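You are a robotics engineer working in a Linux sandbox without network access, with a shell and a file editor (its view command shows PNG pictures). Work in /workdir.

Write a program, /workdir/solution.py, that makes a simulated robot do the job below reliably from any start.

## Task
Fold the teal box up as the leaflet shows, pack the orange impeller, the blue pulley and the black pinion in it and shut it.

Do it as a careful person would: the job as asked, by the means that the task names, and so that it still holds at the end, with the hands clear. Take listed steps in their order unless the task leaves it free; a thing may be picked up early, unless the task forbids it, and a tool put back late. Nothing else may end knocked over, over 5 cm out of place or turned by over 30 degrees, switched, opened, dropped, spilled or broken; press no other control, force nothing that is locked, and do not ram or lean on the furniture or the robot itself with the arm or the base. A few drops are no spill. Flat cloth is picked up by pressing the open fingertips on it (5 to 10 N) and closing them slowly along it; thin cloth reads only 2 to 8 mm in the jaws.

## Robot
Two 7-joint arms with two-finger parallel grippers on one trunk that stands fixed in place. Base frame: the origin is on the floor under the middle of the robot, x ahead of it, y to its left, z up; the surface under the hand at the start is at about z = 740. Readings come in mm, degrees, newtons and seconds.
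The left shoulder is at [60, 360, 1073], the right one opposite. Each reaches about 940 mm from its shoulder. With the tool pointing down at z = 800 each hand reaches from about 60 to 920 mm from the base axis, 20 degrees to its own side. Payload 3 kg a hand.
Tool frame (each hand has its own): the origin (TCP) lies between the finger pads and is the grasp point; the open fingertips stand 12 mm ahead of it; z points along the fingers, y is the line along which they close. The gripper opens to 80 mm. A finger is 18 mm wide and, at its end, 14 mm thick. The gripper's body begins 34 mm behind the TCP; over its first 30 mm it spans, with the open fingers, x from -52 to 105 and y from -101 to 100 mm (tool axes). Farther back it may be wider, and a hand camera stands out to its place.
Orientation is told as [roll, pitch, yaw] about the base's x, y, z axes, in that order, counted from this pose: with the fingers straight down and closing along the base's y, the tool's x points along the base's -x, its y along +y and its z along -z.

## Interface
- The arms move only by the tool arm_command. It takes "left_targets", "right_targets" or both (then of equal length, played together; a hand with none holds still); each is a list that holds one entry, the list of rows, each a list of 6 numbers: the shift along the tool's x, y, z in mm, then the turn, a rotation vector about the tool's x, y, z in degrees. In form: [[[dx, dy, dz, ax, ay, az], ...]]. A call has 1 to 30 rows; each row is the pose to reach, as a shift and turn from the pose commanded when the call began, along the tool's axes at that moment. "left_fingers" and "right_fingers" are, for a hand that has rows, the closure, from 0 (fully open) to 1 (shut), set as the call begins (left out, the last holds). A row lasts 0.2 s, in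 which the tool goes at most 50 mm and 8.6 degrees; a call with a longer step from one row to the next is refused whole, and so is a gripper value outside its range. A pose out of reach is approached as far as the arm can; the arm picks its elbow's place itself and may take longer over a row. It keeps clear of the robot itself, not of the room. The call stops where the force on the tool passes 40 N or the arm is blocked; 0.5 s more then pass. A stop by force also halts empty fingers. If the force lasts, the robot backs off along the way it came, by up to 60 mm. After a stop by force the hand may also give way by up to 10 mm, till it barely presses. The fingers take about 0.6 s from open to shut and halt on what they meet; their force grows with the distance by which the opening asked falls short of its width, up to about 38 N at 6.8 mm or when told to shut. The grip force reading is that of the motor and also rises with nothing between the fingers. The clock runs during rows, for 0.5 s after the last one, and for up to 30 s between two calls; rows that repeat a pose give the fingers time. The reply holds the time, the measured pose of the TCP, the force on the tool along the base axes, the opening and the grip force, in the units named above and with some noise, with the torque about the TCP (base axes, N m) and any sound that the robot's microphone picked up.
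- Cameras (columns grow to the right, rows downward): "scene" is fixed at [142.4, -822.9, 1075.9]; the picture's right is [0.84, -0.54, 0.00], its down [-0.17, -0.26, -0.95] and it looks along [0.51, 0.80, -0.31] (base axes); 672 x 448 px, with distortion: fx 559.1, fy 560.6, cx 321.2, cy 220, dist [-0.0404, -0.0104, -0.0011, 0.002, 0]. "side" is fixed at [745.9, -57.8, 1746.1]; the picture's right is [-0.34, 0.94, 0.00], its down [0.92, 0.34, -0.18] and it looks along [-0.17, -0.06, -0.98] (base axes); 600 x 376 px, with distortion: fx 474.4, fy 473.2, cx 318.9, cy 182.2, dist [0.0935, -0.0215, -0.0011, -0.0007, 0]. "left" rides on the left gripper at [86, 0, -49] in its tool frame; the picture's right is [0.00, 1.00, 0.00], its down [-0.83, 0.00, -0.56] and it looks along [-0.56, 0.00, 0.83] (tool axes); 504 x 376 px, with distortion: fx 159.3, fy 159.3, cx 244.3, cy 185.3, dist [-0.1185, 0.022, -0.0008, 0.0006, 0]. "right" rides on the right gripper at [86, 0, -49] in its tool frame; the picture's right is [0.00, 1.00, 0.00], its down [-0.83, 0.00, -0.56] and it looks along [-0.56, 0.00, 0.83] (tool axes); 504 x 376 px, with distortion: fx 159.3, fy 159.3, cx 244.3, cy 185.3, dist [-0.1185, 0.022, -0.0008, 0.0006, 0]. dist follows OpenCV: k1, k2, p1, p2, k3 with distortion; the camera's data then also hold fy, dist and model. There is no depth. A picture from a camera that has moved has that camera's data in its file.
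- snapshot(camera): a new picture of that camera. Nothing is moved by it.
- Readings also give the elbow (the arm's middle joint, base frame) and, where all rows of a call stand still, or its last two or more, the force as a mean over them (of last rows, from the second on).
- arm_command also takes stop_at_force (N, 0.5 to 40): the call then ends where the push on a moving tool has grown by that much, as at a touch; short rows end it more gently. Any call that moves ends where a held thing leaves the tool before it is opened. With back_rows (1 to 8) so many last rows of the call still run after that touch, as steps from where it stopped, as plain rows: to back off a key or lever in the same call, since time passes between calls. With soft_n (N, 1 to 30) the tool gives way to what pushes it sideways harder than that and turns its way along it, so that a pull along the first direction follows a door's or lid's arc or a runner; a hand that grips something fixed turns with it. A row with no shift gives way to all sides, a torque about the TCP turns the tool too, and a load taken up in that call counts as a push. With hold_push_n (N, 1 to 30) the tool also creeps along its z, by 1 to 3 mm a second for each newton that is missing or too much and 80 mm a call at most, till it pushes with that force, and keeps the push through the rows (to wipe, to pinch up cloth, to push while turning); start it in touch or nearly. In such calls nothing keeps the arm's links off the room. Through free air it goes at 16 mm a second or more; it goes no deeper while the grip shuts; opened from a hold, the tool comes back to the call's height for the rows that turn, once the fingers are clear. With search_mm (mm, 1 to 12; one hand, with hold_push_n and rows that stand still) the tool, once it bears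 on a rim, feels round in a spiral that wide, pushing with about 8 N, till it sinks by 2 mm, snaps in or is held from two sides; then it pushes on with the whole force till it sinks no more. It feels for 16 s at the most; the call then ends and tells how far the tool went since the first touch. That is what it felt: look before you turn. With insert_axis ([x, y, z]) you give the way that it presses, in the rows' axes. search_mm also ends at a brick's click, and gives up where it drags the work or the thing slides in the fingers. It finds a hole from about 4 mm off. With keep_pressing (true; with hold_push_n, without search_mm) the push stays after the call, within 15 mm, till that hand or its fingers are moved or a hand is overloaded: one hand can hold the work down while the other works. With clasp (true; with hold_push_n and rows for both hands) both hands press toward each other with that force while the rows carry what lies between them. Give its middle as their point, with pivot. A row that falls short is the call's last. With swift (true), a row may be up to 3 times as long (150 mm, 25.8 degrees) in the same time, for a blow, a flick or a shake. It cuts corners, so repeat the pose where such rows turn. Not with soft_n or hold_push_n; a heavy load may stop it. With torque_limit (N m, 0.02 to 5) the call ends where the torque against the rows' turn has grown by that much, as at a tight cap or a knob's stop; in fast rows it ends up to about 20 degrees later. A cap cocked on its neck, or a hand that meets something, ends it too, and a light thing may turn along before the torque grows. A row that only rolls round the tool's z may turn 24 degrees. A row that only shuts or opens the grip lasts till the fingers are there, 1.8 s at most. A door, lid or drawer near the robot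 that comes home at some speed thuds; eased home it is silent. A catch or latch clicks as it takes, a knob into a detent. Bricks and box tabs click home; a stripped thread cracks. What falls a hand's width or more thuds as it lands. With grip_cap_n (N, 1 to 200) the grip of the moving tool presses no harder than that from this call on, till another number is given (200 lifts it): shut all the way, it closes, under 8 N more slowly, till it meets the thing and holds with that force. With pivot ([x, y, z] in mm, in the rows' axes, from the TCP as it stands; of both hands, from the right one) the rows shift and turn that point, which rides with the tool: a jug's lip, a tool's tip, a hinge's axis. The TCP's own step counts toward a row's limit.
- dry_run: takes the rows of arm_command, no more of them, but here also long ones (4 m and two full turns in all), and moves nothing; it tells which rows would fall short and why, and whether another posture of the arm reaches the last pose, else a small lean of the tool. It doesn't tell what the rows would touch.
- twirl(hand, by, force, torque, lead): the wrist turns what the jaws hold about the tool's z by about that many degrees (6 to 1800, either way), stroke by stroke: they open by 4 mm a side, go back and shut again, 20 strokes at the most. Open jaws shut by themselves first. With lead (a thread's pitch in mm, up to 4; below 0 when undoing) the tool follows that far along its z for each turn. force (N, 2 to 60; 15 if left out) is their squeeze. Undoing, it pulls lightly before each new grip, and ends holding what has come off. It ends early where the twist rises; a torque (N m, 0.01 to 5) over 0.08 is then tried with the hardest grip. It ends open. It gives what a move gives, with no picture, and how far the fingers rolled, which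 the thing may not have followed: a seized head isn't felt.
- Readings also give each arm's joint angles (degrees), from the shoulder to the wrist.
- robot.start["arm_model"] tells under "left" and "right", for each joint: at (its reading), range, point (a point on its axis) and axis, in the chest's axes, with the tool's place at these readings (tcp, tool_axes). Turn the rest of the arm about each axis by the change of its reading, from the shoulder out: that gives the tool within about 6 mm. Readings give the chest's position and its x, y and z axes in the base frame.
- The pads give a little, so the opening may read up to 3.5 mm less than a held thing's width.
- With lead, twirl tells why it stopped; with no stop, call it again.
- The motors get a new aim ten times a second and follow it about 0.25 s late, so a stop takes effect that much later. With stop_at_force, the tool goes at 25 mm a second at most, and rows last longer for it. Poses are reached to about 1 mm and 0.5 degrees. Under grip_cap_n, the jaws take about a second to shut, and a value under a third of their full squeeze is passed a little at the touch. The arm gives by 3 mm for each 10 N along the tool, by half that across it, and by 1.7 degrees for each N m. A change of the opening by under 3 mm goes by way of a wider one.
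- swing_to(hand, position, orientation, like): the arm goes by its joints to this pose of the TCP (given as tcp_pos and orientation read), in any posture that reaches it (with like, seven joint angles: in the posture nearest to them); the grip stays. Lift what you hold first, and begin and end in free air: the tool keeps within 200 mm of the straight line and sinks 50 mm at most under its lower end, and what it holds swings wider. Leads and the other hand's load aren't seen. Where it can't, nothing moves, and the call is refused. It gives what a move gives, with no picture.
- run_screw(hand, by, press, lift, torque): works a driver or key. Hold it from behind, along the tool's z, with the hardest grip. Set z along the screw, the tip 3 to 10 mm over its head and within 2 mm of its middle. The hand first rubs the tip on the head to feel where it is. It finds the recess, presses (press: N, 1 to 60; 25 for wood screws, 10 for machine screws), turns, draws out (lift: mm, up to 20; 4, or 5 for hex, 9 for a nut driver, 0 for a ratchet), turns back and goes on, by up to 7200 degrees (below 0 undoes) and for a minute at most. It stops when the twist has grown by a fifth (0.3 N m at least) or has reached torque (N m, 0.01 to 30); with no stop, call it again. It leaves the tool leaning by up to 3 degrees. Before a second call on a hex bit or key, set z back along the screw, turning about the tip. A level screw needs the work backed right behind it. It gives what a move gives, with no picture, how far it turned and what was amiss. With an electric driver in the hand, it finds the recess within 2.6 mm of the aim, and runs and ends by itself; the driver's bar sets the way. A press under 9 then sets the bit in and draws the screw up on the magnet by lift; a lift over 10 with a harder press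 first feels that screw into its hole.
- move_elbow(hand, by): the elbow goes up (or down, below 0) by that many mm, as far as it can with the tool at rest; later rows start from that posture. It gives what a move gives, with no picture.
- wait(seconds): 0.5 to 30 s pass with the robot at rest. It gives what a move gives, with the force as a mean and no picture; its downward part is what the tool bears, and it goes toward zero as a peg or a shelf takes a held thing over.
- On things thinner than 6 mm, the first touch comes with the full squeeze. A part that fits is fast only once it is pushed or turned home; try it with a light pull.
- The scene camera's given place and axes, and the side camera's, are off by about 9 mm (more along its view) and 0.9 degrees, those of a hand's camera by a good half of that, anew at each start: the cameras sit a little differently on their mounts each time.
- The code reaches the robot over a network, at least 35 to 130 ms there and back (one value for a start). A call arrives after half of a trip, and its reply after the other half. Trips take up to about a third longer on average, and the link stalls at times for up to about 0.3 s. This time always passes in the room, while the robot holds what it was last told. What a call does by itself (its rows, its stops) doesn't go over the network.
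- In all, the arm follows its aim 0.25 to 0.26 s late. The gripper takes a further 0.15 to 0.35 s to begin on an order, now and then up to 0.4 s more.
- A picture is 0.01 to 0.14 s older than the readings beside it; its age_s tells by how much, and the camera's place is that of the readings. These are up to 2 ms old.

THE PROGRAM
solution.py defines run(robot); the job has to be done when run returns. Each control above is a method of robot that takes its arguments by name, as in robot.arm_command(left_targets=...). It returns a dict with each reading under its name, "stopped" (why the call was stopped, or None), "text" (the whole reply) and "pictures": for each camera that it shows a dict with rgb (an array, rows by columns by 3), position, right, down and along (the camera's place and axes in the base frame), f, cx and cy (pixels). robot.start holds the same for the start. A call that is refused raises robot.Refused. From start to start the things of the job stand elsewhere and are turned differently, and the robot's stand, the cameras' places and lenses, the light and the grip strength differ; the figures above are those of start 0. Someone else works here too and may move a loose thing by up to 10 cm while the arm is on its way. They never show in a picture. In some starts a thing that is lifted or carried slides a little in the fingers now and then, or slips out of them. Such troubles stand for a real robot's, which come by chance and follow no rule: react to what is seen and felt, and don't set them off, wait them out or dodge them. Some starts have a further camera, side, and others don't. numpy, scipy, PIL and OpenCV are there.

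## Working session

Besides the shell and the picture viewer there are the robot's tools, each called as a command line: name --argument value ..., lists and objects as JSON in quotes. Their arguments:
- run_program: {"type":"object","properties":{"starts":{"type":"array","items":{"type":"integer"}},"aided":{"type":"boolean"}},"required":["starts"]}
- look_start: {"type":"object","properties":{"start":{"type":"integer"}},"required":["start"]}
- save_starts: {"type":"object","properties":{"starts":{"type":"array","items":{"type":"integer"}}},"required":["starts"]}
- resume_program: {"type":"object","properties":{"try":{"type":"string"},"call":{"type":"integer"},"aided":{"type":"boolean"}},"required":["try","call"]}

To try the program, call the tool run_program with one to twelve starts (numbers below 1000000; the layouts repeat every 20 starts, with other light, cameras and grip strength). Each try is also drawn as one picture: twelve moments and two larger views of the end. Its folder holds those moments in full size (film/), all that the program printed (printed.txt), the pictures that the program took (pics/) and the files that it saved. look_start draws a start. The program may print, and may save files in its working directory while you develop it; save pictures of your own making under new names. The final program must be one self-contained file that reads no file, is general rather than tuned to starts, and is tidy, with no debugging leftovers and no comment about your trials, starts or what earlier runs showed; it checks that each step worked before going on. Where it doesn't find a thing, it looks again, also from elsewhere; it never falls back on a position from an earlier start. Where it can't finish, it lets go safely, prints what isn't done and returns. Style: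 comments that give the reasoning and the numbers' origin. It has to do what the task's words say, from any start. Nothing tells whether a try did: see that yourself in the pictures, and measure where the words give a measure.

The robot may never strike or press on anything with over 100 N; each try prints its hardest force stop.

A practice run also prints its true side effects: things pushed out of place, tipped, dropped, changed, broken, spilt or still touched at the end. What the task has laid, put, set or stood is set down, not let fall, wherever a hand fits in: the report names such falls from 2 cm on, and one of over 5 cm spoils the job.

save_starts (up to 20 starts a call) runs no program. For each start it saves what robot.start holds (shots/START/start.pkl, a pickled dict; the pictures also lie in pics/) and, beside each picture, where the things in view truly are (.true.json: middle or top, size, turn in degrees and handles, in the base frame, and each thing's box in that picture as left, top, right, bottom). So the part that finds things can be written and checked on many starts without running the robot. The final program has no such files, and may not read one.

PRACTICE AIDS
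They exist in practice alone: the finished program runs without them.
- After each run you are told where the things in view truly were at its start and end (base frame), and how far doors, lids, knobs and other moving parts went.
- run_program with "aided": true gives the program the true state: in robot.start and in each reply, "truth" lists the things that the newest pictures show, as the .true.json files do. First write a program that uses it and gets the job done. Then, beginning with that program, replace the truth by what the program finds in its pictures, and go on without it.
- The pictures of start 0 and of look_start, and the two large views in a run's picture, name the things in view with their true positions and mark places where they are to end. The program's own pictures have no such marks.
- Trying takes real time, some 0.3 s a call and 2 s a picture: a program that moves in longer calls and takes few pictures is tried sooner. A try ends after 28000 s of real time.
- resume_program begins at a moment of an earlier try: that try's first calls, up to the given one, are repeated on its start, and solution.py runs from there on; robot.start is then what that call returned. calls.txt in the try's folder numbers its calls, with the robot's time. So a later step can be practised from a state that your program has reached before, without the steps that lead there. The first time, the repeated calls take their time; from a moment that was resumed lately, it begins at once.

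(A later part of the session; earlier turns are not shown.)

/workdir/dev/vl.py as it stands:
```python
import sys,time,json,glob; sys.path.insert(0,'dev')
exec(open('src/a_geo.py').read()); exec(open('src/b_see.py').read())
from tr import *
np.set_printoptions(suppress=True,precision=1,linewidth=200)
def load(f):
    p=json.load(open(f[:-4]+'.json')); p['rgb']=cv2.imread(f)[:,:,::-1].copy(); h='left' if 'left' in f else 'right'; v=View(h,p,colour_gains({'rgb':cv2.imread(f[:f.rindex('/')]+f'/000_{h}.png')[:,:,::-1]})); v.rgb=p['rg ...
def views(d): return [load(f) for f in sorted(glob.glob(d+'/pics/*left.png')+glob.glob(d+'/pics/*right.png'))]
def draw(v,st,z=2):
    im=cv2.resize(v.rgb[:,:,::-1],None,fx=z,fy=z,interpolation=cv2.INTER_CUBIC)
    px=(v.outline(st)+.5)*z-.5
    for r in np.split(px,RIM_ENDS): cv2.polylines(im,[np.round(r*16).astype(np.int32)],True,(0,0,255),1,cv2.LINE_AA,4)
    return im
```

```bash
cd /workdir; cat src/a_geo.py src/b_see.py; cat dev/hooks.py
```

```text
"""Fold the teal mailer box, pack the impeller, the pulley and the pinion, and shut it.

The program keeps a model of the box (its place and the angle of each crease) and fits it to the
hand cameras' pictures after each step. All hand poses are laid out in the box's frame: the origin
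is on the table under the middle of the floor, X points to the side nearer the robot, Y to the lid.
The left hand works from the front (-Y), the right hand from the lid's end. Units: mm, degrees, N.
"""
from contextlib import suppress
from functools import partial
from itertools import product

import cv2
import numpy as np
from scipy.ndimage import maximum_filter1d
from scipy.optimize import least_squares
from scipy.spatial.transform import Rotation

X, Y, Z = np.eye(3)
HANDS = ("left", "right")
SIDES = ("near", "far")
TABLE = 740.0
PARTS = {"impeller": 52.0, "pinion": 52.0, "pulley": 46.0}  # diameters; none is over 27 high


class Fault(Exception):
    """A step did not go as it should."""


# ---------------------------------------------------------------- geometry

def vec(*values):
    return np.array(values, float)


def cos(degrees):
    return np.cos(np.radians(degrees))


def sin(degrees):
    return np.sin(np.radians(degrees))


def turn(axis, degrees):
    return cv2.Rodrigues(axis * np.radians(degrees))[0]


class Pose:
    """A place p and an attitude R. `a @ b` chains poses or carries points; `a + v` shifts."""

    def __init__(self, p=(0, 0, 0), R=np.eye(3)):
        self.p, self.R = vec(*p), R

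    def __matmul__(self, other):
        if isinstance(other, Pose):
            return Pose(self @ other.p, self.R @ other.R)
        return np.asarray(other) @ self.R.T + self.p

    def __add__(self, shift):
        return Pose(self.p + shift, self.R)

    def inverse(self):
        return Pose(-self.p @ self.R, self.R.T)

    def at_height(self, z):
        return Pose((*self.p[:2], z), self.R)


def about(point, axis, degrees):
    R = turn(axis, degrees)
    return Pose(point - R @ point, R)


def on_table(x, y, yaw):
    return Pose((x, y, TABLE), turn(Z, yaw))


# ---------------------------------------------------------------- the box

CARD = 3.0


class Panel:
    """A stiff piece of the blank, as it lies flat. Its crease runs through the card's middle."""

    def __init__(self, parent, out, crease, outline):
        self.parent, self.out, self.outline = parent, out, vec(*outline)
        self.hinge = out * crease + Z * CARD / 2
        self.axis = np.cross(out, Z)
        self.length = (self.outline @ out[:2]).max() - crease


def mirrored(*half):
    return [*half, *[(-x, y) for x, y in half[::-1]]]


def blank():
    """The panels, with the blank's measures as read off pictures taken from above."""
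    tabs = (76, -193), (61, -193), (61, -196), (28, -196), (28, -193)
    panels = {
        "floor": Panel(None, Y, 0, mirrored((81.5, -86.5), (81.5, 86.4))),
        "front wall": Panel("floor", -Y, 86.5, mirrored((83, -86.5), (83, -139.3))),
        "wall top": Panel("front wall", -Y, 137.8, mirrored((78.9, -137.8), (78.9, -144.3))),
        "inner wall": Panel("wall top", -Y, 144.3, mirrored((78.9, -144.3), *tabs)),
        "back wall": Panel("floor", Y, 86.4, mirrored((81.5, 86.4), (81.5, 137.6))),
        "lid": Panel("back wall", Y, 137.6, mirrored((78, 137.6), (78, 302.3))),
        "flap": Panel("lid", Y, 300.5, mirrored((72.3, 300.5), (61, 344.6))),
    }
    side = (81.5, -84.7), (132.6, -84.7), (132.6, 84.7), (81.5, 84.7)
    ear = (84.8, 83.2), (130.7, 83.2), (130.7, 121.5), (121, 142.8), (84.8, 142.8)
    wing = (77.1, 144.5), (89, 148.3), (97, 155), (108.4, 169.6), (120.2, 193), (120.2, 279), (77.1, 294.5)
    for name, sx in zip(SIDES, (1, -1)):
        panels[f"{name} side"] = Panel("floor", sx * X, 81.5, vec(*side) * (sx, 1))
        panels[f"{name} wing"] = Panel("lid", sx * X, 77.1, vec(*wing) * (sx, 1))
        for end, sy in (("front", -1), ("back", 1)):
            panels[f"{name} {end} ear"] = Panel(f"{name} side", sy * Y, 83.2, vec(*ear) * (sx, sy))
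    return panels


PANELS = blank()
BLANK = [(-135, 135, -145, 145), (-80, 80, -197, 0), (-122, 122, 0, 346)]  # rectangles round it


def frames(state):
    """Where each panel's flat outline has gone, in the box's frame, for these crease angles."""
    moved = {"floor": Pose()}
    for name, panel in PANELS.items():
        if panel.parent:
            moved[name] = moved[panel.parent] @ about(panel.hinge, panel.axis, state[name])
    return moved


def box_pose(state):
    return on_table(state["x"], state["y"], state["yaw"])


def rim_points(outline):
    """Points every 5 mm round an outline."""
    flat = np.vstack([np.linspace(a, b, int(np.linalg.norm(b - a) / 5) + 1, endpoint=False)
                      for a, b in zip(outline, np.roll(outline, -1, axis=0))])
    return np.c_[flat, np.zeros(len(flat))]


RIMS = {name: rim_points(panel.outline) for name, panel in PANELS.items()}
RIM_ENDS = np.cumsum([len(rim) for rim in RIMS.values()])[:-1]


def rims(state, eyes):
    """For each eye, all rim points in the base frame. The card's cut edge is dark, so the teal
    ends at the rim of the face that is turned to the eye."""
    box = box_pose(state)
    placed = [(box @ moved, RIMS[name]) for name, moved in frames(state).items()]
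    return [np.vstack([pose @ (rim + Z * CARD * ((eye - pose.p) @ pose.R[:, 2] > CARD / 2))
                       for pose, rim in placed]) for eye in eyes]

# ---------------------------------------------------------------- seeing

# A hand camera sits about 5 mm and 0.5 degrees off its given place. The six errors of each are
# part of the state (shifts, then turns, in the camera's axes), with these spreads.
MOUNTS = {f"{hand} {i}": 6.0 if i < 3 else 0.8 for hand in HANDS for i in range(6)}
PLACE = {"x": 20.0, "y": 20.0, "yaw": 6.0}


def chroma(rgb):
    """Red and blue against green. Unlike brightness, these ratios hold in shade."""
    r, g, b = cv2.split(rgb)
    return (r - g) / (r + g + 6), (b - g) / (b + g + 6)


def colour_gains(picture):
    """The gains that undo a camera's cast: they give the table's wood its usual red and blue."""
    rgb = cv2.blur(picture["rgb"][:200].astype(np.float32), (5, 5))
    red, blue = chroma(rgb)
    wood = rgb[(blue < -0.05) & (red > -0.03) & (red < 0.22)]
    if len(wood) < 1000:
        return vec(1, 1, 1)
    return vec(1.18, 1, 0.75) / np.median(wood / wood[:, 1:2], axis=0)


class View:
    """One hand camera picture, sorted by colour."""

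    def __init__(self, hand, picture, gains):
        self.hand = hand
        self.given = Pose(picture["position"],
                          vec(picture["right"], picture["down"], picture["along"]).T)
        self.focal = vec(picture["f"], picture["fy"])
        self.centre = vec(picture["cx"], picture["cy"])
        self.distortion = picture["dist"]
        self.weight = 1.0
        rgb = cv2.GaussianBlur((picture["rgb"] * gains).astype(np.float32), (0, 0), 0.7)
        rgb[265:] = 0  # the gripper's own body
        self.contrast = rgb[..., 1] - rgb[..., 0]
        # (red, blue) is about (-0.31, 0) on the card, (0.08, -0.14) on the table, (0.32, -0.35) on
        # the impeller, (-0.2, 0.22) on the pulley and (0, 0) on the pinion and the robot; the
        # limits lie between these.
        red, blue = chroma(rgb)
        self.teal = (red < -0.15) & (blue < 0.11)
        self.wood = (blue < -0.085) & (red > 0.02) & (red < 0.16)
        # The floor has the table's hue and the leaflet the pinion's; brightness tells them apart.
        bright = rgb[..., 1] / (np.percentile(rgb[..., 1] * self.wood, 95) + 1)
        self.table = self.wood & (bright > 0.65)
        grey = (abs(red) < 0.08) & (abs(blue - 0.015) < 0.085)
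        self.colour = {"impeller": red >= 0.16, "pulley": blue >= 0.1,
                       "pinion": grey & (bright > 0) & (bright < 0.8)}
        self.colour["pinion"][int(self.centre[1]) + 36:] = False  # the finger pads are as dark

    def camera(self, state):
        error = vec(*(state[f"{self.hand} {i}"] for i in range(6)))
        return self.given @ Pose(error[:3], turn(error[3:], 1))

    def project(self, state, points):
        """Pixels of base frame points. What lies behind the camera lands far outside."""
        local = self.camera(state).inverse() @ points
        depth = np.maximum(local[..., 2], np.hypot(local[..., 0], local[..., 1]) / 3 + 1e-6)
        x, y = local[..., 0] / depth, local[..., 1] / depth
        k1, k2, p1, p2, k3 = self.distortion
        r2 = x * x + y * y
        radial = 1 + r2 * (k1 + r2 * (k2 + r2 * k3))
        return np.stack([x * radial + 2 * p1 * x * y + p2 * (r2 + 2 * x * x),
                         y * radial + 2 * p2 * x * y + p1 * (r2 + 2 * y * y)],
                        axis=-1) * self.focal + self.centre

    def outline(self, state):
        return self.project(state, rims(state, [self.given.p])[0])

    def silhouette(self, pixels, zoom=1):
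        mask = np.zeros(np.multiply(self.teal.shape, zoom), np.uint8)
        for rim in np.split(np.round(((pixels + 0.5) * zoom - 0.5) * 16).astype(np.int32), RIM_ENDS):
            cv2.fillPoly(mask, [rim], 1, shift=4)
        return mask

    def edges(self, state, reach):
        """Pair the model's outline with card-to-table edges up to `reach` pixels from it.

        Gives the rim points' numbers, their outward normals in the picture, and how far along
        its normal each edge lies. An edge against anything but wood may be the robot's.
        """
        points, normals = self.outline(state), []
        for rim in np.split(points, RIM_ENDS):
            ahead = np.roll(rim, -1, axis=0) - np.roll(rim, 1, axis=0)
            sense = np.sign(cv2.contourArea(rim.astype(np.float32), True))
            normals.append(sense * ahead[:, ::-1] * (1, -1))
        normals = np.vstack(normals)
        normals /= np.linalg.norm(normals, axis=1, keepdims=True) + 1e-9
        beyond = (points + normals * vec(1.5, 4)[:, None, None]) * 2 + 0.5
        bare = ~sample(self.silhouette(points, 2), beyond).any(axis=0)
        steps = np.arange(-reach - 3, reach + 3.1, 0.5)
        lines = points[:, None] + normals[:, None] * steps[:, None]
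        profile = sample(self.contrast, lines, cv2.INTER_LINEAR)
        slope = profile[:, 4:-8] - profile[:, 8:-4]
        valid = sample(self.teal, lines)[:, :-12] * sample(self.wood, lines)[:, 12:]
        best = (slope * valid).argmax(axis=1)
        found = np.flatnonzero(bare & valid.any(axis=1))
        # The edge is the middle of the slope round its steepest place; the blur of the dark cut
        # edge takes 0.3 pixels off the card.
        weight = np.maximum(slope, 0) ** 2 * (abs(np.arange(slope.shape[1]) - best[:, None]) <= 4)
        offset = weight @ steps[6:-6] / (weight.sum(axis=1) + 1e-9) + 0.3
        return found, normals[found], ((points * normals).sum(axis=1) + offset)[found]

    def mismatch(self, state):
        """Pixels that show table where the model has card, or card where it has none."""
        model = self.silhouette(self.outline(state)) > 0
        return np.count_nonzero(model & self.wood) + np.count_nonzero(self.teal & ~model)


def sample(image, pixels, method=cv2.INTER_NEAREST):
    return cv2.remap(np.asarray(image, np.float32), pixels.astype(np.float32), None, method)


def misfit(views, state, guess):
    """The mismatch, and a price for each crease that strays from its guess. Card on card shows no
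    edge, so a hidden panel would swing anywhere for a few stray pixels; one that sticks out where
    it shouldn't costs 200 and more."""
    return (sum(view.weight * view.mismatch(state) for view in views)
            + sum(min(80, 0.1 * (state[name] - guess[name]) ** 2) for name in PANELS))


def search(views, guess, free):
    """Coarse fit: step each free value (name: spread) for as long as that lessens the misfit.
    Once the box's place is near, the creases are also tried over their whole range."""
    state, best = guess, misfit(views, guess, guess)
    for share, angles in ((1, ()), (0.5, ()), (0.2, range(-20, 121, 10))):
        improved = True
        while improved:
            improved = False
            for name, spread in free.items():
                steps = state[name] + share * spread, state[name] - share * spread
                for value in (*steps, *(angles if name in PANELS else ())):
                    cost = misfit(views, {**state, name: value}, guess)
                    if cost < best - 20:
                        state, best, improved = {**state, name: value}, cost, True
    return state


def fit(views, state, free):
    """Fine fit of the free values (name: spread) to the edges. Also gives how many edges agree."""
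    spread = vec(*free.values())
    first = values = vec(*(state[name] for name in free))

    def errors(trial_values, pairs, scale):
        trial = {**state, **dict(zip(free, trial_values))}
        off = np.concatenate([(view.project(trial, points[found]) * normals).sum(axis=1) - target
                              for view, points, (found, normals, target)
                              in zip(views, rims(trial, [view.given.p for view in views]), pairs)])
        # Cauchy's loss: an edge that is far off has been paired wrongly, and counts little.
        return np.r_[np.sign(off) * scale * np.sqrt(np.log1p((off / scale) ** 2)),
                     2 * (trial_values - first) / spread]

    for reach in (12, 6, 3, 3):
        pairs = [view.edges(state, reach) for view in views]
        result = least_squares(errors, values, x_scale=spread, max_nfev=10, args=(pairs, reach / 4))
        values = result.x
        state = {**state, **dict(zip(free, values))}
    return state, np.count_nonzero(abs(result.fun[:-len(free)]) < 0.75)


# The table is mapped in cells of 4 mm; rows run along the base's x, columns along its y.
CELL = 4.0
GRID = np.stack(np.meshgrid(np.arange(200, 1050, CELL), np.arange(-900, 600, CELL), [TABLE],
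                            indexing="ij"), axis=-1)[:, :, 0]


def cells(points):
    """Column and row of base frame points in the map."""
    return np.round((points - GRID[0, 0])[..., 1::-1] / CELL).astype(np.int32)


def cell_of(point):
    return tuple(cells(point)[::-1])


def count(views, state, mask, height=0.0):
    """For each cell, in how many views mask(view) holds that high over the table."""
    return sum(sample(mask(view), view.project(state, GRID + height * Z)) for view in views)


def overlap(area, shape):
    """For each cell, the share of a shape, centred there, that lies in the area."""
    return cv2.filter2D(np.float32(area), -1, np.float32(shape) / np.sum(shape),
                        borderType=cv2.BORDER_CONSTANT)


def ring(inner, outer):
    radius = np.hypot(*np.mgrid[-15:16, -15:16]) * CELL
    return (radius >= inner) & (radius <= outer)


def distance_to(point):
    return np.linalg.norm((GRID - point)[..., :2], axis=-1)


def best_cell(score):
    return np.unravel_index(score.argmax(), score.shape)


def find_blank(views, state):
    """The flat blank's rough place: its outline is tried everywhere on the map, at every turn."""
    votes = np.clip(count(views, state, lambda view: view.teal * 1.0 - view.wood), -1, 1)
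    best = (-np.inf,)
    for yaw in range(0, 360, 4):
        shape = np.zeros((191, 191), np.uint8)
        for panel in PANELS.values():
            corners = panel.outline @ turn(Z, yaw)[:2, :2].T / CELL + 95
            cv2.fillPoly(shape, [np.round(corners[:, ::-1]).astype(np.int32)], 1)
        score = overlap(votes, shape)
        best = max(best, (score.max(), *GRID[best_cell(score)][:2], yaw))
    return {**state, "x": best[1], "y": best[2], "yaw": best[3]} if best[0] > 0.55 else None


def find_part(views, state, name, near, within):
    """Where a part stands, or None: a disc of its colour at half its height, with ground round it.

    Other things have these colours too, but are larger, or farther from where the part belongs.
    """
    ground = count(views, state, lambda view: view.wood | view.teal, 11) > 0
    coloured = {part: (count(views, state, lambda view: view.colour[part], 11) > 0) & ~ground
                for part in PARTS}
    others = np.any([coloured[part] for part in PARTS if part not in (name, "pinion")], axis=0)
    # The robot is as grey as the pinion, and may hide another part in one of the views.
    coloured["pinion"] &= ~others
    score = overlap(coloured[name], ring(0, 17)) * overlap(ground | others, ring(36, 46))
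    score *= distance_to(near) < within
    cell = best_cell(score - distance_to(near) / 1000)
    if score[cell] < 0.6:
        return None
    place = GRID[cell]
    for _ in range(3):
        place = GRID[coloured[name] & (distance_to(place) < 34)].mean(axis=0)
    return place


def cover(pose, zone):
    """The cells under a zone, a list of rectangles (X from, X to, Y from, Y to) in a frame."""
    mask = np.zeros(GRID.shape[:2], np.uint8)
    for x0, x1, y0, y1 in zone:
        cv2.fillPoly(mask, [cells(pose @ vec((x0, y0, 0), (x1, y0, 0), (x1, y1, 0), (x0, y1, 0)))], 1)
    return mask > 0


def distance_from(area):
    return CELL * cv2.distanceTransform(np.uint8(~area), cv2.DIST_L2, 5)


def map_table(views, state, parts):
    """The cells that are free for the job, and those where something else stands on the table."""
    wood = np.uint8(count(views, state, lambda view: view.table) > 0)
    _, islands, sizes, _ = cv2.connectedComponentsWithStats(
        cv2.morphologyEx(wood, cv2.MORPH_OPEN, np.ones((5, 5))))
    wood = np.uint8(np.isin(islands, np.flatnonzero(sizes[:, cv2.CC_STAT_AREA] > 500)[1:]))
    top = cv2.fillConvexPoly(0 * wood, cv2.convexHull(cv2.findNonZero(wood)), 1)
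    free = wood | cover(box_pose(state), BLANK)
    for place in parts:
        free |= distance_to(place) < 38
    taken = cv2.morphologyEx(top & (1 - free), cv2.MORPH_OPEN, np.ones((5, 5)))
    return top > taken, taken > 0

# ======== DEV HOOKS (never in the final program) ========
import pickle as _pk, time as _tm
_L=open('log.txt','w'); _N=[0]; _T={}
_V=open('verbose.txt','w')
def _v(*a): _V.write(' '.join(map(str,a))+'\n'); _V.flush()
def _log(*a): _L.write(' '.join(map(str,a))+'\n'); _L.flush(); _v(*a)
_print=print
def print(*a): _print(*a); _log('!!',f'[{_N[0]}]',*a)
class _Robot:
    def __init__(s,r): s._r=r; s.start=r.start; s.Refused=r.Refused
    def __getattr__(s,n):
        def f(**k):
            _N[0]+=1; r=getattr(s._r,n)(**k)
            for t in r.get('truth') or []: _T[t['name']]=dict(t,at=_N[0])
            if r.get('stopped') and 'was asked' not in r['stopped']: _log('  STOP',_N[0],r['stopped'][:110])
            for l in r.get('text','').split('\n'):
                if 'reach' in l or 'leant' in l or 'short' in l: _log('  ::',_N[0],l[:170])
            if r.get('heard'): _log('  heard',_N[0],r['heard'])
            if n=='arm_command':
                J=_J[0]; B=box_pose(J.state); h='left' if 'left_targets' in k else 'right'
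                _v('    ',_N[0],h[0],len(k[h+'_targets'][0]),''.join(q[0].upper() for q in k if not q.startswith(HANDS)),(B.inverse()@r[h+'_tcp_pos']).round(1),'F',(B.R.T@r[h+'_wrist_force']).round().astype(int),'g',r[h+'_finger_gap'],'touch' if r['stopped'] else '',_ang(_N[0]),_room(J,r))
            return r
        return f
def _room(J,r):
    q={h:vec(*r[h+'_joint angles']) for h in HANDS}; A=J.hands.arms; g=gap_between(*(np.vstack(A[h].hull(q[h])) for h in HANDS))
    if g<12: _log('  ARMGAP',_N[0],round(g))
    return '' if g>45 else 'GAP %.0f sw %.0f %.0f'%(g,*(A[h].swivel(A[h].forward(q[h])[1]) for h in HANDS))
def _tn(n): return 'teal box '+n.replace('near','right').replace('far','left').replace('t wing','t lid wing').replace('flap','lid flap').replace('rright','rear')
def _ab(n): return ''.join(w[0] for w in n.split()) if ' ' in n else n
def _ang(since): return ' '.join(f"{_ab(n)}={_T[_tn(n)]['now']:.0f}" for n in PANELS if _tn(n) in _T and _T[_tn(n)]['at']>=since and abs(_T[_tn(n)]['now']-_A.get(n,0))>1.5 and not _A.update({n:_T[_tn(n)]['now']}))
_A={}; _J=[None]
_fit=fit; _last=[0]
_look=Bench.look
def _lk(s,**e):
    try: m=_look(s,**e)
    except Fault: _log('  look failed',_N[0]); raise
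    st=s.state; b=_T.get('teal box'); t=''
    if b and b['at']>=_N[0]-1: d=box_pose(st).inverse()@vec(*b['centre']); t=f"err {d[0]:.0f},{d[1]:.0f},{(st['yaw']-b['yaw']+180)%360-180:.0f}"
    bad=t and (abs(d[:2]).max()>1.8 or abs((st['yaw']-b['yaw']+180)%360-180)>1.2)
    e=[n.replace('_',' ') for n in e]; n_=sum(len(v.edges(st,2)[0]) for v in s.views)
    (_log if e or bad or m>3 else _v)('  look',_N[0],f"{st['x']:.0f},{st['y']:.0f},{st['yaw']:.0f} mv{m:.0f}",t,'n',n_,' '.join(f"{_ab(n)}~{st[n]:.0f}" for n in e),'|',_ang(_N[0]-1))
    _S.append((_N[0],dict(st),dict(_T))); _pk.dump(_S,open('looks.pkl','wb'))
    return m
_S=[]; Bench.look=_lk
_be=Hands.best_elbows
def _b(s,p):
    r=_be(s,p)
    _v('  room %.0f %d %d'%r)
    return r
Hands.best_elbows=_b
_sa=Job.set_aside
def _s(s,n,g,z): _log('  aside',n,s.parts[n].round(),'lean %.0f'%np.degrees(np.arccos(min(1,-g.R[2,2])))); _sa(s,n,g,z); _log('   to',s.parts[n].round())
Job.set_aside=_s
def setup(robot):
    R=_Robot(robot); first=0
    if RESUME:
        first,_N[0],d,hd=_pk.load(open(RESUME,'rb')); job=Job.__new__(Job); job.__dict__.update(d); job.hands=Hands.__new__(Hands); job.hands.__dict__.update(hd); job.hands.robot=R; job.hands.reading=robot.start
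        job.hands.arms={h:Arm(job.hands.start0,h) for h in HANDS}; job.hands.aim={h:Pose(*job.hands.aim[h]) for h in HANDS}
    else: job=Job(R); job.hands.start0={k:robot.start[k] for k in ('arm_model','chest position','chest axes')}
    _J[0]=job; return job,first
def run(robot):
    job,first=setup(robot); steps=job.steps()
    for i in range(first,min(len(steps),LAST+1)):
        hd={k:v for k,v in job.hands.__dict__.items() if k not in ('robot','reading','arms')}; hd['aim']={h:(p.p,p.R) for h,p in hd['aim'].items()}
        _pk.dump((i,_N[0],{k:v for k,v in job.__dict__.items() if k not in ('hands','views')},hd),open(f'step{i}.pkl','wb'))
        _log(f"#{i} {steps[i][0]} call {_N[0]} t={job.hands.reading['clock']:.0f}")
        if not job.attempt(*steps[i]): _print('FAILED',steps[i][0]); break
    else: _print('ALL STEPS DONE')
    _log('end',_N[0],job.hands.reading['clock'])

def tru(J,h='left'):
    J.hands.robot.snapshot(camera=h); return _T
def allang(*N): return ' '.join(f"{_ab(n)}={_T[_tn(n)]['now']:.1f}" for n in N)
def at_look(J,run,call):
    S=_pk.load(open(f'/workdir/runs/{run}/looks.pkl','rb')); J.state=dict([s for s in S if s[0]<=call][-1][1]); _N[0]=call; _T.update([s for s in S if s[0]<=call][-1][2])
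    for h in HANDS: J.hands.settle(h)
```

```bash
cd /workdir; for s in 133 122 135 120 139 108 138; do echo "== $s"; grep -E '!!|STOP|::|^#' runs/067_start$s/log.txt | cut -c1-170 | grep -B1 -E '!!|STOP|::' | grep -v '^--'; done
```

```text
== 133
#14 pack the pulley call 491 t=794
!! [500] Trying to pack the pulley: the pulley isn't in the hand
  STOP 519 stopped in row 14 (left hand): the held thing left the tool; the commanded pose is now the measured one
!! [519] Trying to pack the pulley: the pulley isn't in the hand
!! [534] Trying to pack the pulley: something is in the left hand's way
!! [549] Trying to pack the pulley: something is in the left hand's way
== 122
#11 raise the lid call 422 t=659
  STOP 444 stopped in row 1 (left hand): the force on the tool passed its limit at 40 N (the readings are from after the 
!! [444] Trying to raise the lid: stopped in row 1 (left hand): the force on the tool passed its limit at 40 N (the readings are from after the stop); the commanded pose 
== 135
#11 raise the lid call 450 t=715
  STOP 474 stopped in row 1 (left hand): the force on the tool passed its limit at 40 N (the readings are from after the 
!! [474] Trying to raise the lid: stopped in row 1 (left hand): the force on the tool passed its limit at 40 N (the readings are from after the stop); the commanded pose 
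== 120
#1 fold a side call 9 t=12
  STOP 63 stopped in row 23 (right hand): the force on the tool passed its limit at 40 N (the readings are from after th
!! [63] Trying to fold a side: stopped in row 23 (right hand): the force on the tool passed its limit at 40 N (the readings are from after the stop); the commanded pose i
#13 pack the pinion call 453 t=700
  STOP 468 stopped in row 13 (left hand): the held thing left the tool; the commanded pose is now the measured one
!! [468] Trying to pack the pinion: the pinion isn't in the hand
#15 shut the lid call 511 t=801
!! [549] Trying to shut the lid: the lid doesn't stay shut
== 139
#13 pack the pinion call 493 t=765
  STOP 504 stopped in row 15 (left hand): the held thing left the tool; the commanded pose is now the measured one
!! [504] Trying to pack the pinion: the pinion isn't in the hand
#15 shut the lid call 558 t=878
!! [595] Trying to shut the lid: the lid doesn't stay shut
== 108
#15 shut the lid call 531 t=859
!! [542] Trying to shut the lid: something is in the left hand's way
== 138
#6 fold the far front ear call 215 t=335
!! [229] Trying to fold the far front ear: something is in the right hand's way
#8 fold the near wing call 306 t=478
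!! [349] Trying to fold the near wing: the near wing doesn't stand
```

```bash
cd /workdir; cat dev/vb.sh; echo; bash dev/vb.sh 122 436 446 067; echo; bash dev/vb.sh 135 466 476 067; echo; bash dev/vb.sh 120 52 66 067
```

```text
#!/bin/bash
# dev/vb.sh start from to [run]
n=${4:-$(ls /workdir/runs | tail -1 | cut -d_ -f1)}; awk -v a=$2 -v b=$3 '{for(i=1;i<=2;i++) if($i ~ /^[0-9]+$/){c=$i+0;break}} c>=a&&c<=b' /workdir/runs/${n}_start$1/verbose.txt | sed 's/  */ /g; s/\. / /g; s/\.]/]/g; s/\[ /[/g' | cut -c1-200

 436 l 4 S [-0.2 -88.5 70.8] F [0 1 1] g 79.8 
 437 l 5 S [-0.1 -88.6 69.1] F [0 -2 0] g 79.8 touch 
 438 l 9 HKI [-0.2 -88.5 68.7] F [2 -2 18] g 79.8 
 439 l 9 HKI [-0.3 -88.4 68.7] F [3 -1 20] g 79.8 
 look 441 520,-54,181 mv1 err 0,-1,1 n 288 | 
 442 r 1 [75.6 250.4 90.4] F [1 -1 0] g 29.7 
 443 r 12 S [76.7 249.5 32.1] F [1 -1 0] g 29.7 
 STOP 444 stopped in row 1 (left hand): the force on the tool passed its limit at 40 N (the readings are from after the 
 444 r 6 [76.6 249.7 32.3] F [-1 0 0] g 2.7 touch 
!! [444] Trying to raise the lid: stopped in row 1 (left hand): the force on the tool passed its limit at 40 N (the readings are from after the stop); the commanded pose is now the measured one
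 445 l 6 G [-1.2 -88.3 69.2] F [0 0 1] g 79.8 
 446 l 3 [-0.4 -131 108.9] F [-1 -2 0] g 79.8 

 466 l 9 HKI [-1 -87.1 69.1] F [3 -1 15] g 79.8 
 467 l 9 HKI [-1.3 -86.4 68.9] F [5 0 23] g 79.8 
 look 469 518,-55,181 mv0 err -3,-1,2 n 270 | 
 470 r 1 [76.5 249.4 90.6] F [0 0 0] g 29.7 
 471 r 12 S [75.9 250.2 33.5] F [-1 -1 1] g 29.7 
 472 r 6 [76.3 250.4 33.7] F [1 0 0] g 2.6 
 473 r 20 [76 228.9 87.1] F [1 0 1] g 2.6 bw=15 lid=7 
 STOP 474 stopped in row 1 (left hand): the force on the tool passed its limit at 40 N (the readings are from after the 
 474 r 6 [76.2 228.8 87.4] F [0 0 -1] g 29.9 touch iw=98 lid=-1 
!! [474] Trying to raise the lid: stopped in row 1 (left hand): the force on the tool passed its limit at 40 N (the readings are from after the stop); the commanded pose is now the measured one
 475 l 6 G [-1.7 -87.2 69.5] F [0 0 2] g 79.6 
 476 l 3 [-1.9 -129.9 111.6] F [0 1 0] g 79.6 

 52 l 1 [152.6 -67.8 89.7] F [0 0 0] g 0.0 
 53 l 15 S [153.4 -67.5 18.1] F [1 0 0] g 0.0 
 54 l 5 S [151.4 -68 12.7] F [-1 0 0] g 0.0 touch 
 55 l 1 [151.4 -67.9 12.7] F [-2 1 2] g 0.0 
 56 l 8 [144 -67.6 12.8] F [13 -5 8] g 0.0 
 57 l 12 [123.8 -68.4 50.3] F [9 -3 4] g 0.0 ns=46 
 58 l 2 [154.9 -67.6 52.1] F [-1 -1 -1] g 0.0 ns=18 
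 look 60 650,-149,155 mv4 err 1,0,1 n 92 ns~18 | 
 61 l 1 [157.7 -68.4 50.9] F [0 0 0] g 0.0 
 62 l 7 S [155.8 -68.2 18 ] F [1 0 0] g 0.0 
 STOP 63 stopped in row 23 (right hand): the force on the tool passed its limit at 40 N (the readings are from after th
 63 l 26 [60.5 -67.3 41.8] F [0 -1 6] g 0.0 touch ns=138 nfe=-6 nbe=-6 
!! [63] Trying to fold a side: stopped in row 23 (right hand): the force on the tool passed its limit at 40 N (the readings are from after the stop); the commanded pose is now the measured one
 64 l 6 G [61 -66.6 44.5] F [1 0 3] g 19.8 ns=135 nfe=-1 nbe=-2 
 65 l 3 [59.7 -68.1 98.4] F [0 -1 0] g 20.2 ns=75 
 66 r 6 G [9.7 71.2 16 ] F [0 0 3] g 80.0 
 room 60 0 0
 room 60 0 0
 room 58 45 0
 room 58 0 30
 room 58 45 0
 room 58 15 15
 room 54 15 30
 room 60 0 0
 room 60 0 0
```

```bash
cd /workdir; bash dev/vb.sh 120 511 600 067
```

```text
 512 l 1 [-58.2 -0.8 142.6] F [0 0 0] g 55.6 
 513 l 12 [38.3 -199 170.1] F [0 -1 0] g 55.6 
 look 515 569,-58,178 mv0 err -1,0,0 n 322 bw~16 lid~-2 | 
 517 l 7 [0.4 -88.3 139.7] F [0 0 0] g 79.8 
 519 l 2 [-0 -88.1 90.5] F [-1 0 1] g 79.8 
 look 521 570,-59,178 mv1 err -0,-1,0 n 261 | 
 522 l 1 [-0.2 -88.6 89.1] F [0 0 0] g 79.8 
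 523 l 5 S [-1.1 -89.4 69.1] F [1 0 2] g 79.7 
 524 l 5 S [-1.1 -89.6 69 ] F [0 0 1] g 79.8 touch 
 525 l 9 HKI [-1.3 -89.1 68.6] F [6 -2 17] g 79.6 
 526 l 9 HKI [-1.5 -88.8 68.6] F [8 -1 26] g 79.6 
 look 528 569,-58,178 mv0 err -1,-0,0 n 243 | 
 529 r 11 [-80.8 300.5 60.3] F [-1 0 0] g 75.7 
 530 r 19 [-83.2 34.2 170.3] F [0 1 0] g 75.5 lid=24 
 531 r 12 [-54 31.4 171 ] F [-4 1 0] g 75.7 fw=94 
 532 r 17 [-51.7 -22.8 115.8] F [-3 0 0] g 75.7 lid=57 
 533 r 6 [-58.1 -3.2 121.1] F [0 0 2] g 75.5 lid=60 fw=87 
 534 l 9 HKI [-2.8 -89.4 68.7] F [-1 -1 6] g 79.5 
 535 l 2 [-1.4 -88.7 69 ] F [-1 0 1] g 79.8 
 536 l 1 [-1.5 -119.4 76.1] F [0 0 0] g 0.0 
 537 r 5 [-58 4.9 95.7] F [-1 1 0] g 75.6 bw=90 lid=70 
 look 539 570,-58,178 mv1 err -1,-0,0 n 134 lid~72 | 
 540 l 9 [0.4 -87.2 76.8] F [0 0 -1] g 0.0 flap=104 GAP 37 sw 2 -5
 541 r 3 [-57.7 1.4 84.2] F [0 2 4] g 75.5 lid=78 flap=110 GAP 32 sw 2 -4
 542 l 2 [0.2 -137.5 81 ] F [0 1 -1] g 0.0 flap=97 
 543 r 7 [-59.7 -10.3 64.1] F [1 2 6] g 75.7 lid=92 flap=89 
 544 r 3 [-57.6 -9.9 123.6] F [0 1 0] g 75.5 
 545 l 1 [0.2 -138.3 100.4] F [1 0 0] g 0.0 
 546 l 9 [37.5 -197.2 169.4] F [1 0 0] g 0.0 
 547 l 12 [0.6 -31.2 151.4] F [0 -1 0] g 0.0 
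 look 549 578,-52,179 mv11 err 5,-1,-0 n 330 bw~92 lid~80 flap~90 nw~84 fw~90 | 
!! [549] Trying to shut the lid: the lid doesn't stay shut
 550 l 6 G [8 -24.8 151.3] F [0 0 0] g 19.9 
 551 r 6 G [34.1 265.2 170.8] F [1 -1 0] g 79.5 
 552 l 12 [41.2 -198.5 169 ] F [0 0 0] g 19.9 
 look 554 572,-52,179 mv6 err -1,-2,-0 n 299 fw~87 wt~78 iw~99 bw~91 lid~89 flap~90 ns~88 nw~84 nfe~80 nbe~89 fs~90 fw~90 ffe~82 fbe~91 | 
 555 l 1 [37 -199.3 169.7] F [0 -1 0] g 19.9 
 look 557 572,-51,178 mv0 err -1,-1,-1 n 291 bw~89 lid~91 | 
 558 l 7 [1.2 -89.9 141.4] F [1 -1 0] g 80.0 
 559 l 2 [0.5 -87.8 89.1] F [0 0 -1] g 80.0 
 look 561 573,-51,179 mv1 err -0,-1,-0 n 217 | 
 562 l 1 [-0.1 -88 88.8] F [0 -1 -1] g 80.0 
 563 l 4 S [-0.9 -88.9 69.9] F [1 0 0] g 80.0 
 564 l 5 S [-1.7 -89 69.3] F [1 -1 0] g 80.0 touch 
 565 l 9 HKI [-2 -88.3 68.7] F [5 -1 18] g 80.0 
 566 l 9 HKI [-2.1 -88.2 68.6] F [5 -1 26] g 80.0 
 look 568 573,-52,179 mv1 err -0,-1,-0 n 190 | 
 569 r 15 [-87.8 -33.9 50.8] F [-11 18 8] g 76.3 wt=87 iw=94 
 570 r 18 [-81.5 34.6 172.2] F [-1 -1 0] g 75.6 wt=89 iw=90 lid=94 flap=86 
 571 r 12 [-53.5 30.1 170 ] F [-1 0 0] g 75.6 
 572 r 17 [-51.1 -23.4 114.5] F [0 0 0] g 75.6 
 573 r 6 [-59 -5.2 120.8] F [0 0 0] g 75.6 fbe=90 
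 574 l 9 HKI [-1.8 -89.6 62.5] F [2 -1 7] g 79.8 
 575 l 2 [-1.8 -89.3 62.7] F [0 1 1] g 79.8 
 576 l 1 [-0.2 -119.3 74.7] F [0 0 0] g 0.0 bw=88 
 577 r 5 [-58.9 4.2 96.2] F [0 0 0] g 75.6 
 look 579 573,-26,180 mv26 err -0,-0,0 n 207 lid~92 | 
 580 l 4 [0.3 -87.8 75.5] F [0 -1 1] g 0.0 
 581 r 6 [-57.6 0.4 82.7] F [0 0 0] g 75.6 GAP 33 sw -0 -7
 582 l 2 [1.7 -140.2 79.6] F [0 0 0] g 0.0 
 583 r 7 [-59.2 -10 64.2] F [0 2 2] g 75.5 
 584 r 3 [-58.6 -12.2 121.2] F [0 0 0] g 75.6 
 585 l 1 [1 -141.6 98.5] F [0 0 1] g 0.0 
 586 l 9 [31.5 -201.1 170.4] F [0 0 -1] g 0.0 nbe=90 
 587 l 13 [1.2 -29.2 150.3] F [-1 0 0] g 0.0 
 look 589 574,-27,180 mv2 err 1,-1,-0 n 357 bw~90 lid~92 flap~90 nw~90 fw~90 | 
end 589 923.5
```

```bash
cd /workdir; ls runs/067_start122 runs/067_start122/film; cat runs/067_start122/printed.txt; sed -n '440,446p' runs/067_start122/calls.txt | cut -c1-300; ls runs | tail -30
```

```text
runs/067_start122:
calls.txt
film
film.png
log.txt
looks.pkl
pics
printed.txt
solution.py
step0.pkl
step1.pkl
step10.pkl
step11.pkl
step12.pkl
step13.pkl
step14.pkl
step15.pkl
step2.pkl
step3.pkl
step4.pkl
step5.pkl
step6.pkl
step7.pkl
step8.pkl
step9.pkl
verbose.txt

runs/067_start122/film:
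00_0s.png
01_37s.png
02_73s.png
03_112s.png
04_162s.png
05_230s.png
06_285s.png
07_394s.png
08_555s.png
09_684s.png
10_801s.png
11_894s.png
Trying to raise the lid: stopped in row 1 (left hand): the force on the tool passed its limit at 40 N (the readings are from after the stop); the commanded pose is now the measured one
ALL STEPS DONE
440 684.4 s snapshot
441 684.5 s snapshot
442 685.9 s arm_command
443 688.8 s arm_command
444 689.9 s arm_command
445 691.7 s arm_command
446 692.9 s arm_command
063_start104
063_start106
063_start109
063_start114
064_start104
065_start104
066_start103
066_start105
066_start107
066_start108
066_start111
066_start112
066_start116
066_start117
066_start118
066_start119
066_start121
066_start126
067_start108
067_start120
067_start121
067_start122
067_start124
067_start129
067_start130
067_start133
067_start134
067_start135
067_start138
067_start139
```

```bash
cd /workdir; bash dev/vb.sh 139 586 640 067; echo; bash dev/vb.sh 108 531 560 067
```

```text
 586 l 9 [0.2 -85.9 75.6] F [0 -1 0] g 0.0 flap=106 GAP 37 sw 1 -2
 587 r 3 [-60.5 2.2 85.9] F [1 2 5] g 75.1 lid=77 flap=112 GAP 33 sw 1 -2
 588 l 2 [0.2 -138.3 81.7] F [0 0 0] g 0.0 flap=97 
 589 r 7 [-60.4 -10.1 65 ] F [-1 2 4] g 75.1 lid=91 flap=89 
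 590 r 3 [-59.6 -9.8 121.6] F [0 0 1] g 75.1 
 591 l 1 [0.5 -138.7 99 ] F [0 0 0] g 0.0 
 592 l 9 [-1.3 -199.5 171.2] F [0 0 1] g 0.0 
 593 l 13 [0.7 -30.2 148 ] F [0 -1 0] g 0.0 
 look 595 519,-52,179 mv5 err 2,-2,-2 n 265 bw~92 lid~79 flap~90 nw~90 fw~90 | 
!! [595] Trying to shut the lid: the lid doesn't stay shut
 596 l 6 G [4.1 -26.1 148 ] F [0 0 -1] g 19.9 
 597 l 3 [3.8 -24.5 208.5] F [0 0 0] g 19.9 
 598 r 6 G [-4.5 263.2 171 ] F [0 0 0] g 79.4 
 599 l 12 [6 -200.2 169.9] F [0 0 -1] g 19.9 
 look 601 517,-52,181 mv2 err 0,-2,-0 n 311 fw~88 wt~78 iw~99 bw~92 lid~87 flap~90 ns~89 nw~90 nfe~82 nbe~91 fs~90 fw~90 ffe~83 fbe~90 | 
 602 l 1 [-3 -200.1 169.7] F [0 0 0] g 19.9 
 look 604 517,-51,181 mv1 err 0,-1,-0 n 301 bw~91 lid~88 | 
 605 l 7 [-1.8 -88.8 139.9] F [-1 0 0] g 80.3 
 606 l 2 [1.5 -88.9 89.8] F [-1 0 0] g 80.3 
 look 608 517,-51,181 mv1 err 0,-1,-0 n 225 | 
 609 l 1 [-0 -88.3 89.8] F [0 0 1] g 80.3 
 610 l 4 S [-1.4 -88.2 69.8] F [0 0 1] g 80.3 
 611 l 5 S [-1.6 -88.2 69.3] F [1 0 -1] g 80.3 touch 
 612 l 9 HKI [-1.8 -87.1 68.9] F [5 -1 18] g 80.3 
 613 l 9 HKI [-1.9 -87.1 68.7] F [4 -1 25] g 80.3 wt=82 iw=97 
 look 615 517,-51,181 mv0 err 0,-1,-0 n 215 | 
 616 r 14 [-87 -38 52.7] F [-5 5 2] g 75.4 wt=90 iw=90 
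 617 r 18 [-81.6 34 171.5] F [1 0 0] g 75.4 lid=94 flap=86 
 618 r 12 [-53.5 30.7 170.7] F [0 -1 0] g 75.4 
 619 r 17 [-50.4 -22.9 114.8] F [0 -1 0] g 75.4 
 620 r 6 [-59.4 -4.5 122.7] F [0 0 0] g 75.4 fbe=90 
 621 l 9 HKI [-1.4 -87.3 62.3] F [-2 0 6] g 80.3 
 622 l 2 [-0.5 -87.5 63.4] F [0 0 0] g 80.3 
 623 l 1 [-1.4 -118.2 77.4] F [0 1 0] g 0.0 bw=88 
 624 r 5 [-59.9 4.6 95.7] F [0 1 1] g 75.4 
 look 626 519,-30,187 mv21 err 0,-0,1 n 192 lid~95 | 
 627 l 5 [-0.6 -87.5 77.4] F [0 0 0] g 0.0 
 628 r 6 [-60.3 1.2 83.7] F [0 0 0] g 75.4 GAP 28 sw -1 -4
 629 l 2 [-1.3 -138.7 80.7] F [0 1 0] g 0.0 
 630 r 7 [-59.6 -10.5 64.1] F [-1 0 2] g 75.4 
 631 r 3 [-58.6 -9.7 123.4] F [0 1 1] g 75.4 
 632 l 1 [-1 -139.2 98.5] F [0 0 0] g 0.0 
 633 l 9 [-24.7 -199.1 169.3] F [1 0 1] g 0.0 nbe=90 
 634 l 14 [0.3 -30.5 150.4] F [1 0 1] g 0.0 
 look 636 519,-31,186 mv1 err -0,-1,0 n 310 bw~89 lid~91 flap~90 nw~90 fw~90 | 
end 636 999.4

 532 l 1 [-59.3 -0.7 141.3] F [0 1 0] g 56.0 
 533 l 12 [2.2 -200.3 170 ] F [0 -1 -1] g 56.0 
 look 535 516,-55,179 mv0 err 1,1,-0 n 291 bw~16 lid~-2 | 
 536 l 7 [-0.7 -89.4 139.7] F [0 0 0] g 80.2 
 538 l 2 [0.6 -89.3 90.8] F [1 -1 -1] g 80.2 
 look 540 516,-55,179 mv0 err 1,1,-0 n 235 | 
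 541 l 1 [0.4 -88.4 91 ] F [0 0 0] g 80.2 
 542 l 5 S [-0.1 -88.1 69.2] F [-1 0 2] g 80.2 touch 
!! [542] Trying to shut the lid: something is in the left hand's way
 543 l 6 G [-0.1 -88.1 69.1] F [1 0 3] g 80.1 
 544 l 3 [-1.4 -134.5 107.3] F [0 0 0] g 80.2 
 545 r 6 G [-5.8 259.7 170.2] F [0 1 0] g 50.0 
 546 l 1 [-1.1 -135.4 141 ] F [-1 -1 0] g 80.2 
 547 l 7 [6.6 -198.8 171.5] F [0 0 0] g 80.2 
 look 549 515,-56,179 mv0 err 0,0,-0 n 343 fw~91 wt~78 iw~99 bw~16 lid~-2 flap~83 ns~88 nw~93 nfe~87 nbe~93 fs~88 fw~47 ffe~88 fbe~92 | 
 550 l 1 [4.2 -200.3 170 ] F [0 0 0] g 80.2 
 look 552 516,-56,179 mv0 err 0,0,-0 n 339 bw~16 lid~-2 | 
 553 l 7 [1.1 -87.9 139.7] F [0 0 0] g 80.2 
 554 l 2 [-2.7 -87.4 89.4] F [0 0 0] g 80.2 
 look 556 516,-55,179 mv0 err 1,1,-0 n 248 | 
 557 l 1 [1.5 -88.9 89.8] F [1 0 0] g 80.2 
 558 l 4 S [2 -90.2 68.9] F [1 0 1] g 80.2 
 559 l 5 S [1.5 -89.9 68.6] F [0 -1 0] g 80.2 touch 
 560 l 9 HKI [0.6 -90.3 66.8] F [3 -3 18] g 80.1 
```

```bash
cd /workdir; cat dev/t16.py; cat dev/t14.py; ls runs/067_start120/pics | tail -20
```

```text
exec(open('dev/vl.py').read())
for f in ('c_arm','d_work','e_job'): exec(open(f'src/{f}.py').read())
import pickle
run,c=sys.argv[1],int(sys.argv[2])
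C=[int(l.split()[0]) for l in open(f'runs/{run}/calls.txt') if 'snapshot' in l]; F=sorted(f for f in glob.glob(f'runs/{run}/pics/*.png') if '/000_' not in f)
S=pickle.load(open(f'runs/{run}/looks.pkl','rb')); k=C.index(c); V=dict(zip(HANDS,[load(F[k-1]),load(F[k])]))
J=Bench.__new__(Bench); J.state=dict([s for s in S if s[0]<c][-1][1]); J.hands=type('H',(),{'view':lambda s,h:V[h]})()
print(J.look(),[J.state[k] for k in PLACE],[v.weight for v in J.views],[len(v.edges(J.state,2)[0]) for v in J.views])
# python dev/t14.py run part call... : colour masks of single pictures
exec(open('dev/vl.py').read())
import pickle
run,part=sys.argv[1:3]
C=[int(l.split()[0]) for l in open(f'runs/{run}/calls.txt') if 'snapshot' in l]; F=sorted(f for f in glob.glob(f'runs/{run}/pics/*.png') if '/000_' not in f)
S=pickle.load(open(f'runs/{run}/looks.pkl','rb')); ims=[]
for c in map(int,sys.argv[3:]):
    v=load(F[C.index(c)]); st=[s for s in S if s[0]<=c][-1][1]; im=v.rgb[:270,:,::-1].copy(); m=im.copy()
    if part in PARTS:
        m[v.colour[part][:270]]=(255,0,255); p=find_part([v],st,part,v.given.p,400); print(c,p)
        if p is not None: cv2.circle(im,tuple(map(int,v.project(st,p+11*Z))),12,(0,0,255))
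    else: m=draw(v,st,1)[:270]; print(c,len(v.edges(st,3)[0]),v.mismatch(st))
    ims.append(np.vstack([im,m]))
cv2.imwrite('dev/v/a.png',np.hstack(ims))
609_left.json
609_left.png
610_right.json
610_right.png
613_left.json
613_left.png
614_right.json
614_right.png
620_left.json
620_left.png
621_right.json
621_right.png
632_left.json
632_left.png
633_right.json
633_right.png
642_left.json
642_left.png
643_right.json
643_right.png
```

```bash
cd /workdir; python dev/t14.py 067_start120 box 548 549 553; cp dev/v/a.png dev/v/b.png; python dev/t14.py 067_start139 box 594 595 600; python -c "
import cv2,numpy as np
cv2.imwrite('dev/v/a.png',np.vstack([cv2.imread('dev/v/b.png')[270:],cv2.imread('dev/v/a.png')[270:]]))"
```

```text
548 34 4496
549 150 3060
553 106 1260
594 46 4214
595 162 2190
600 123 873
```

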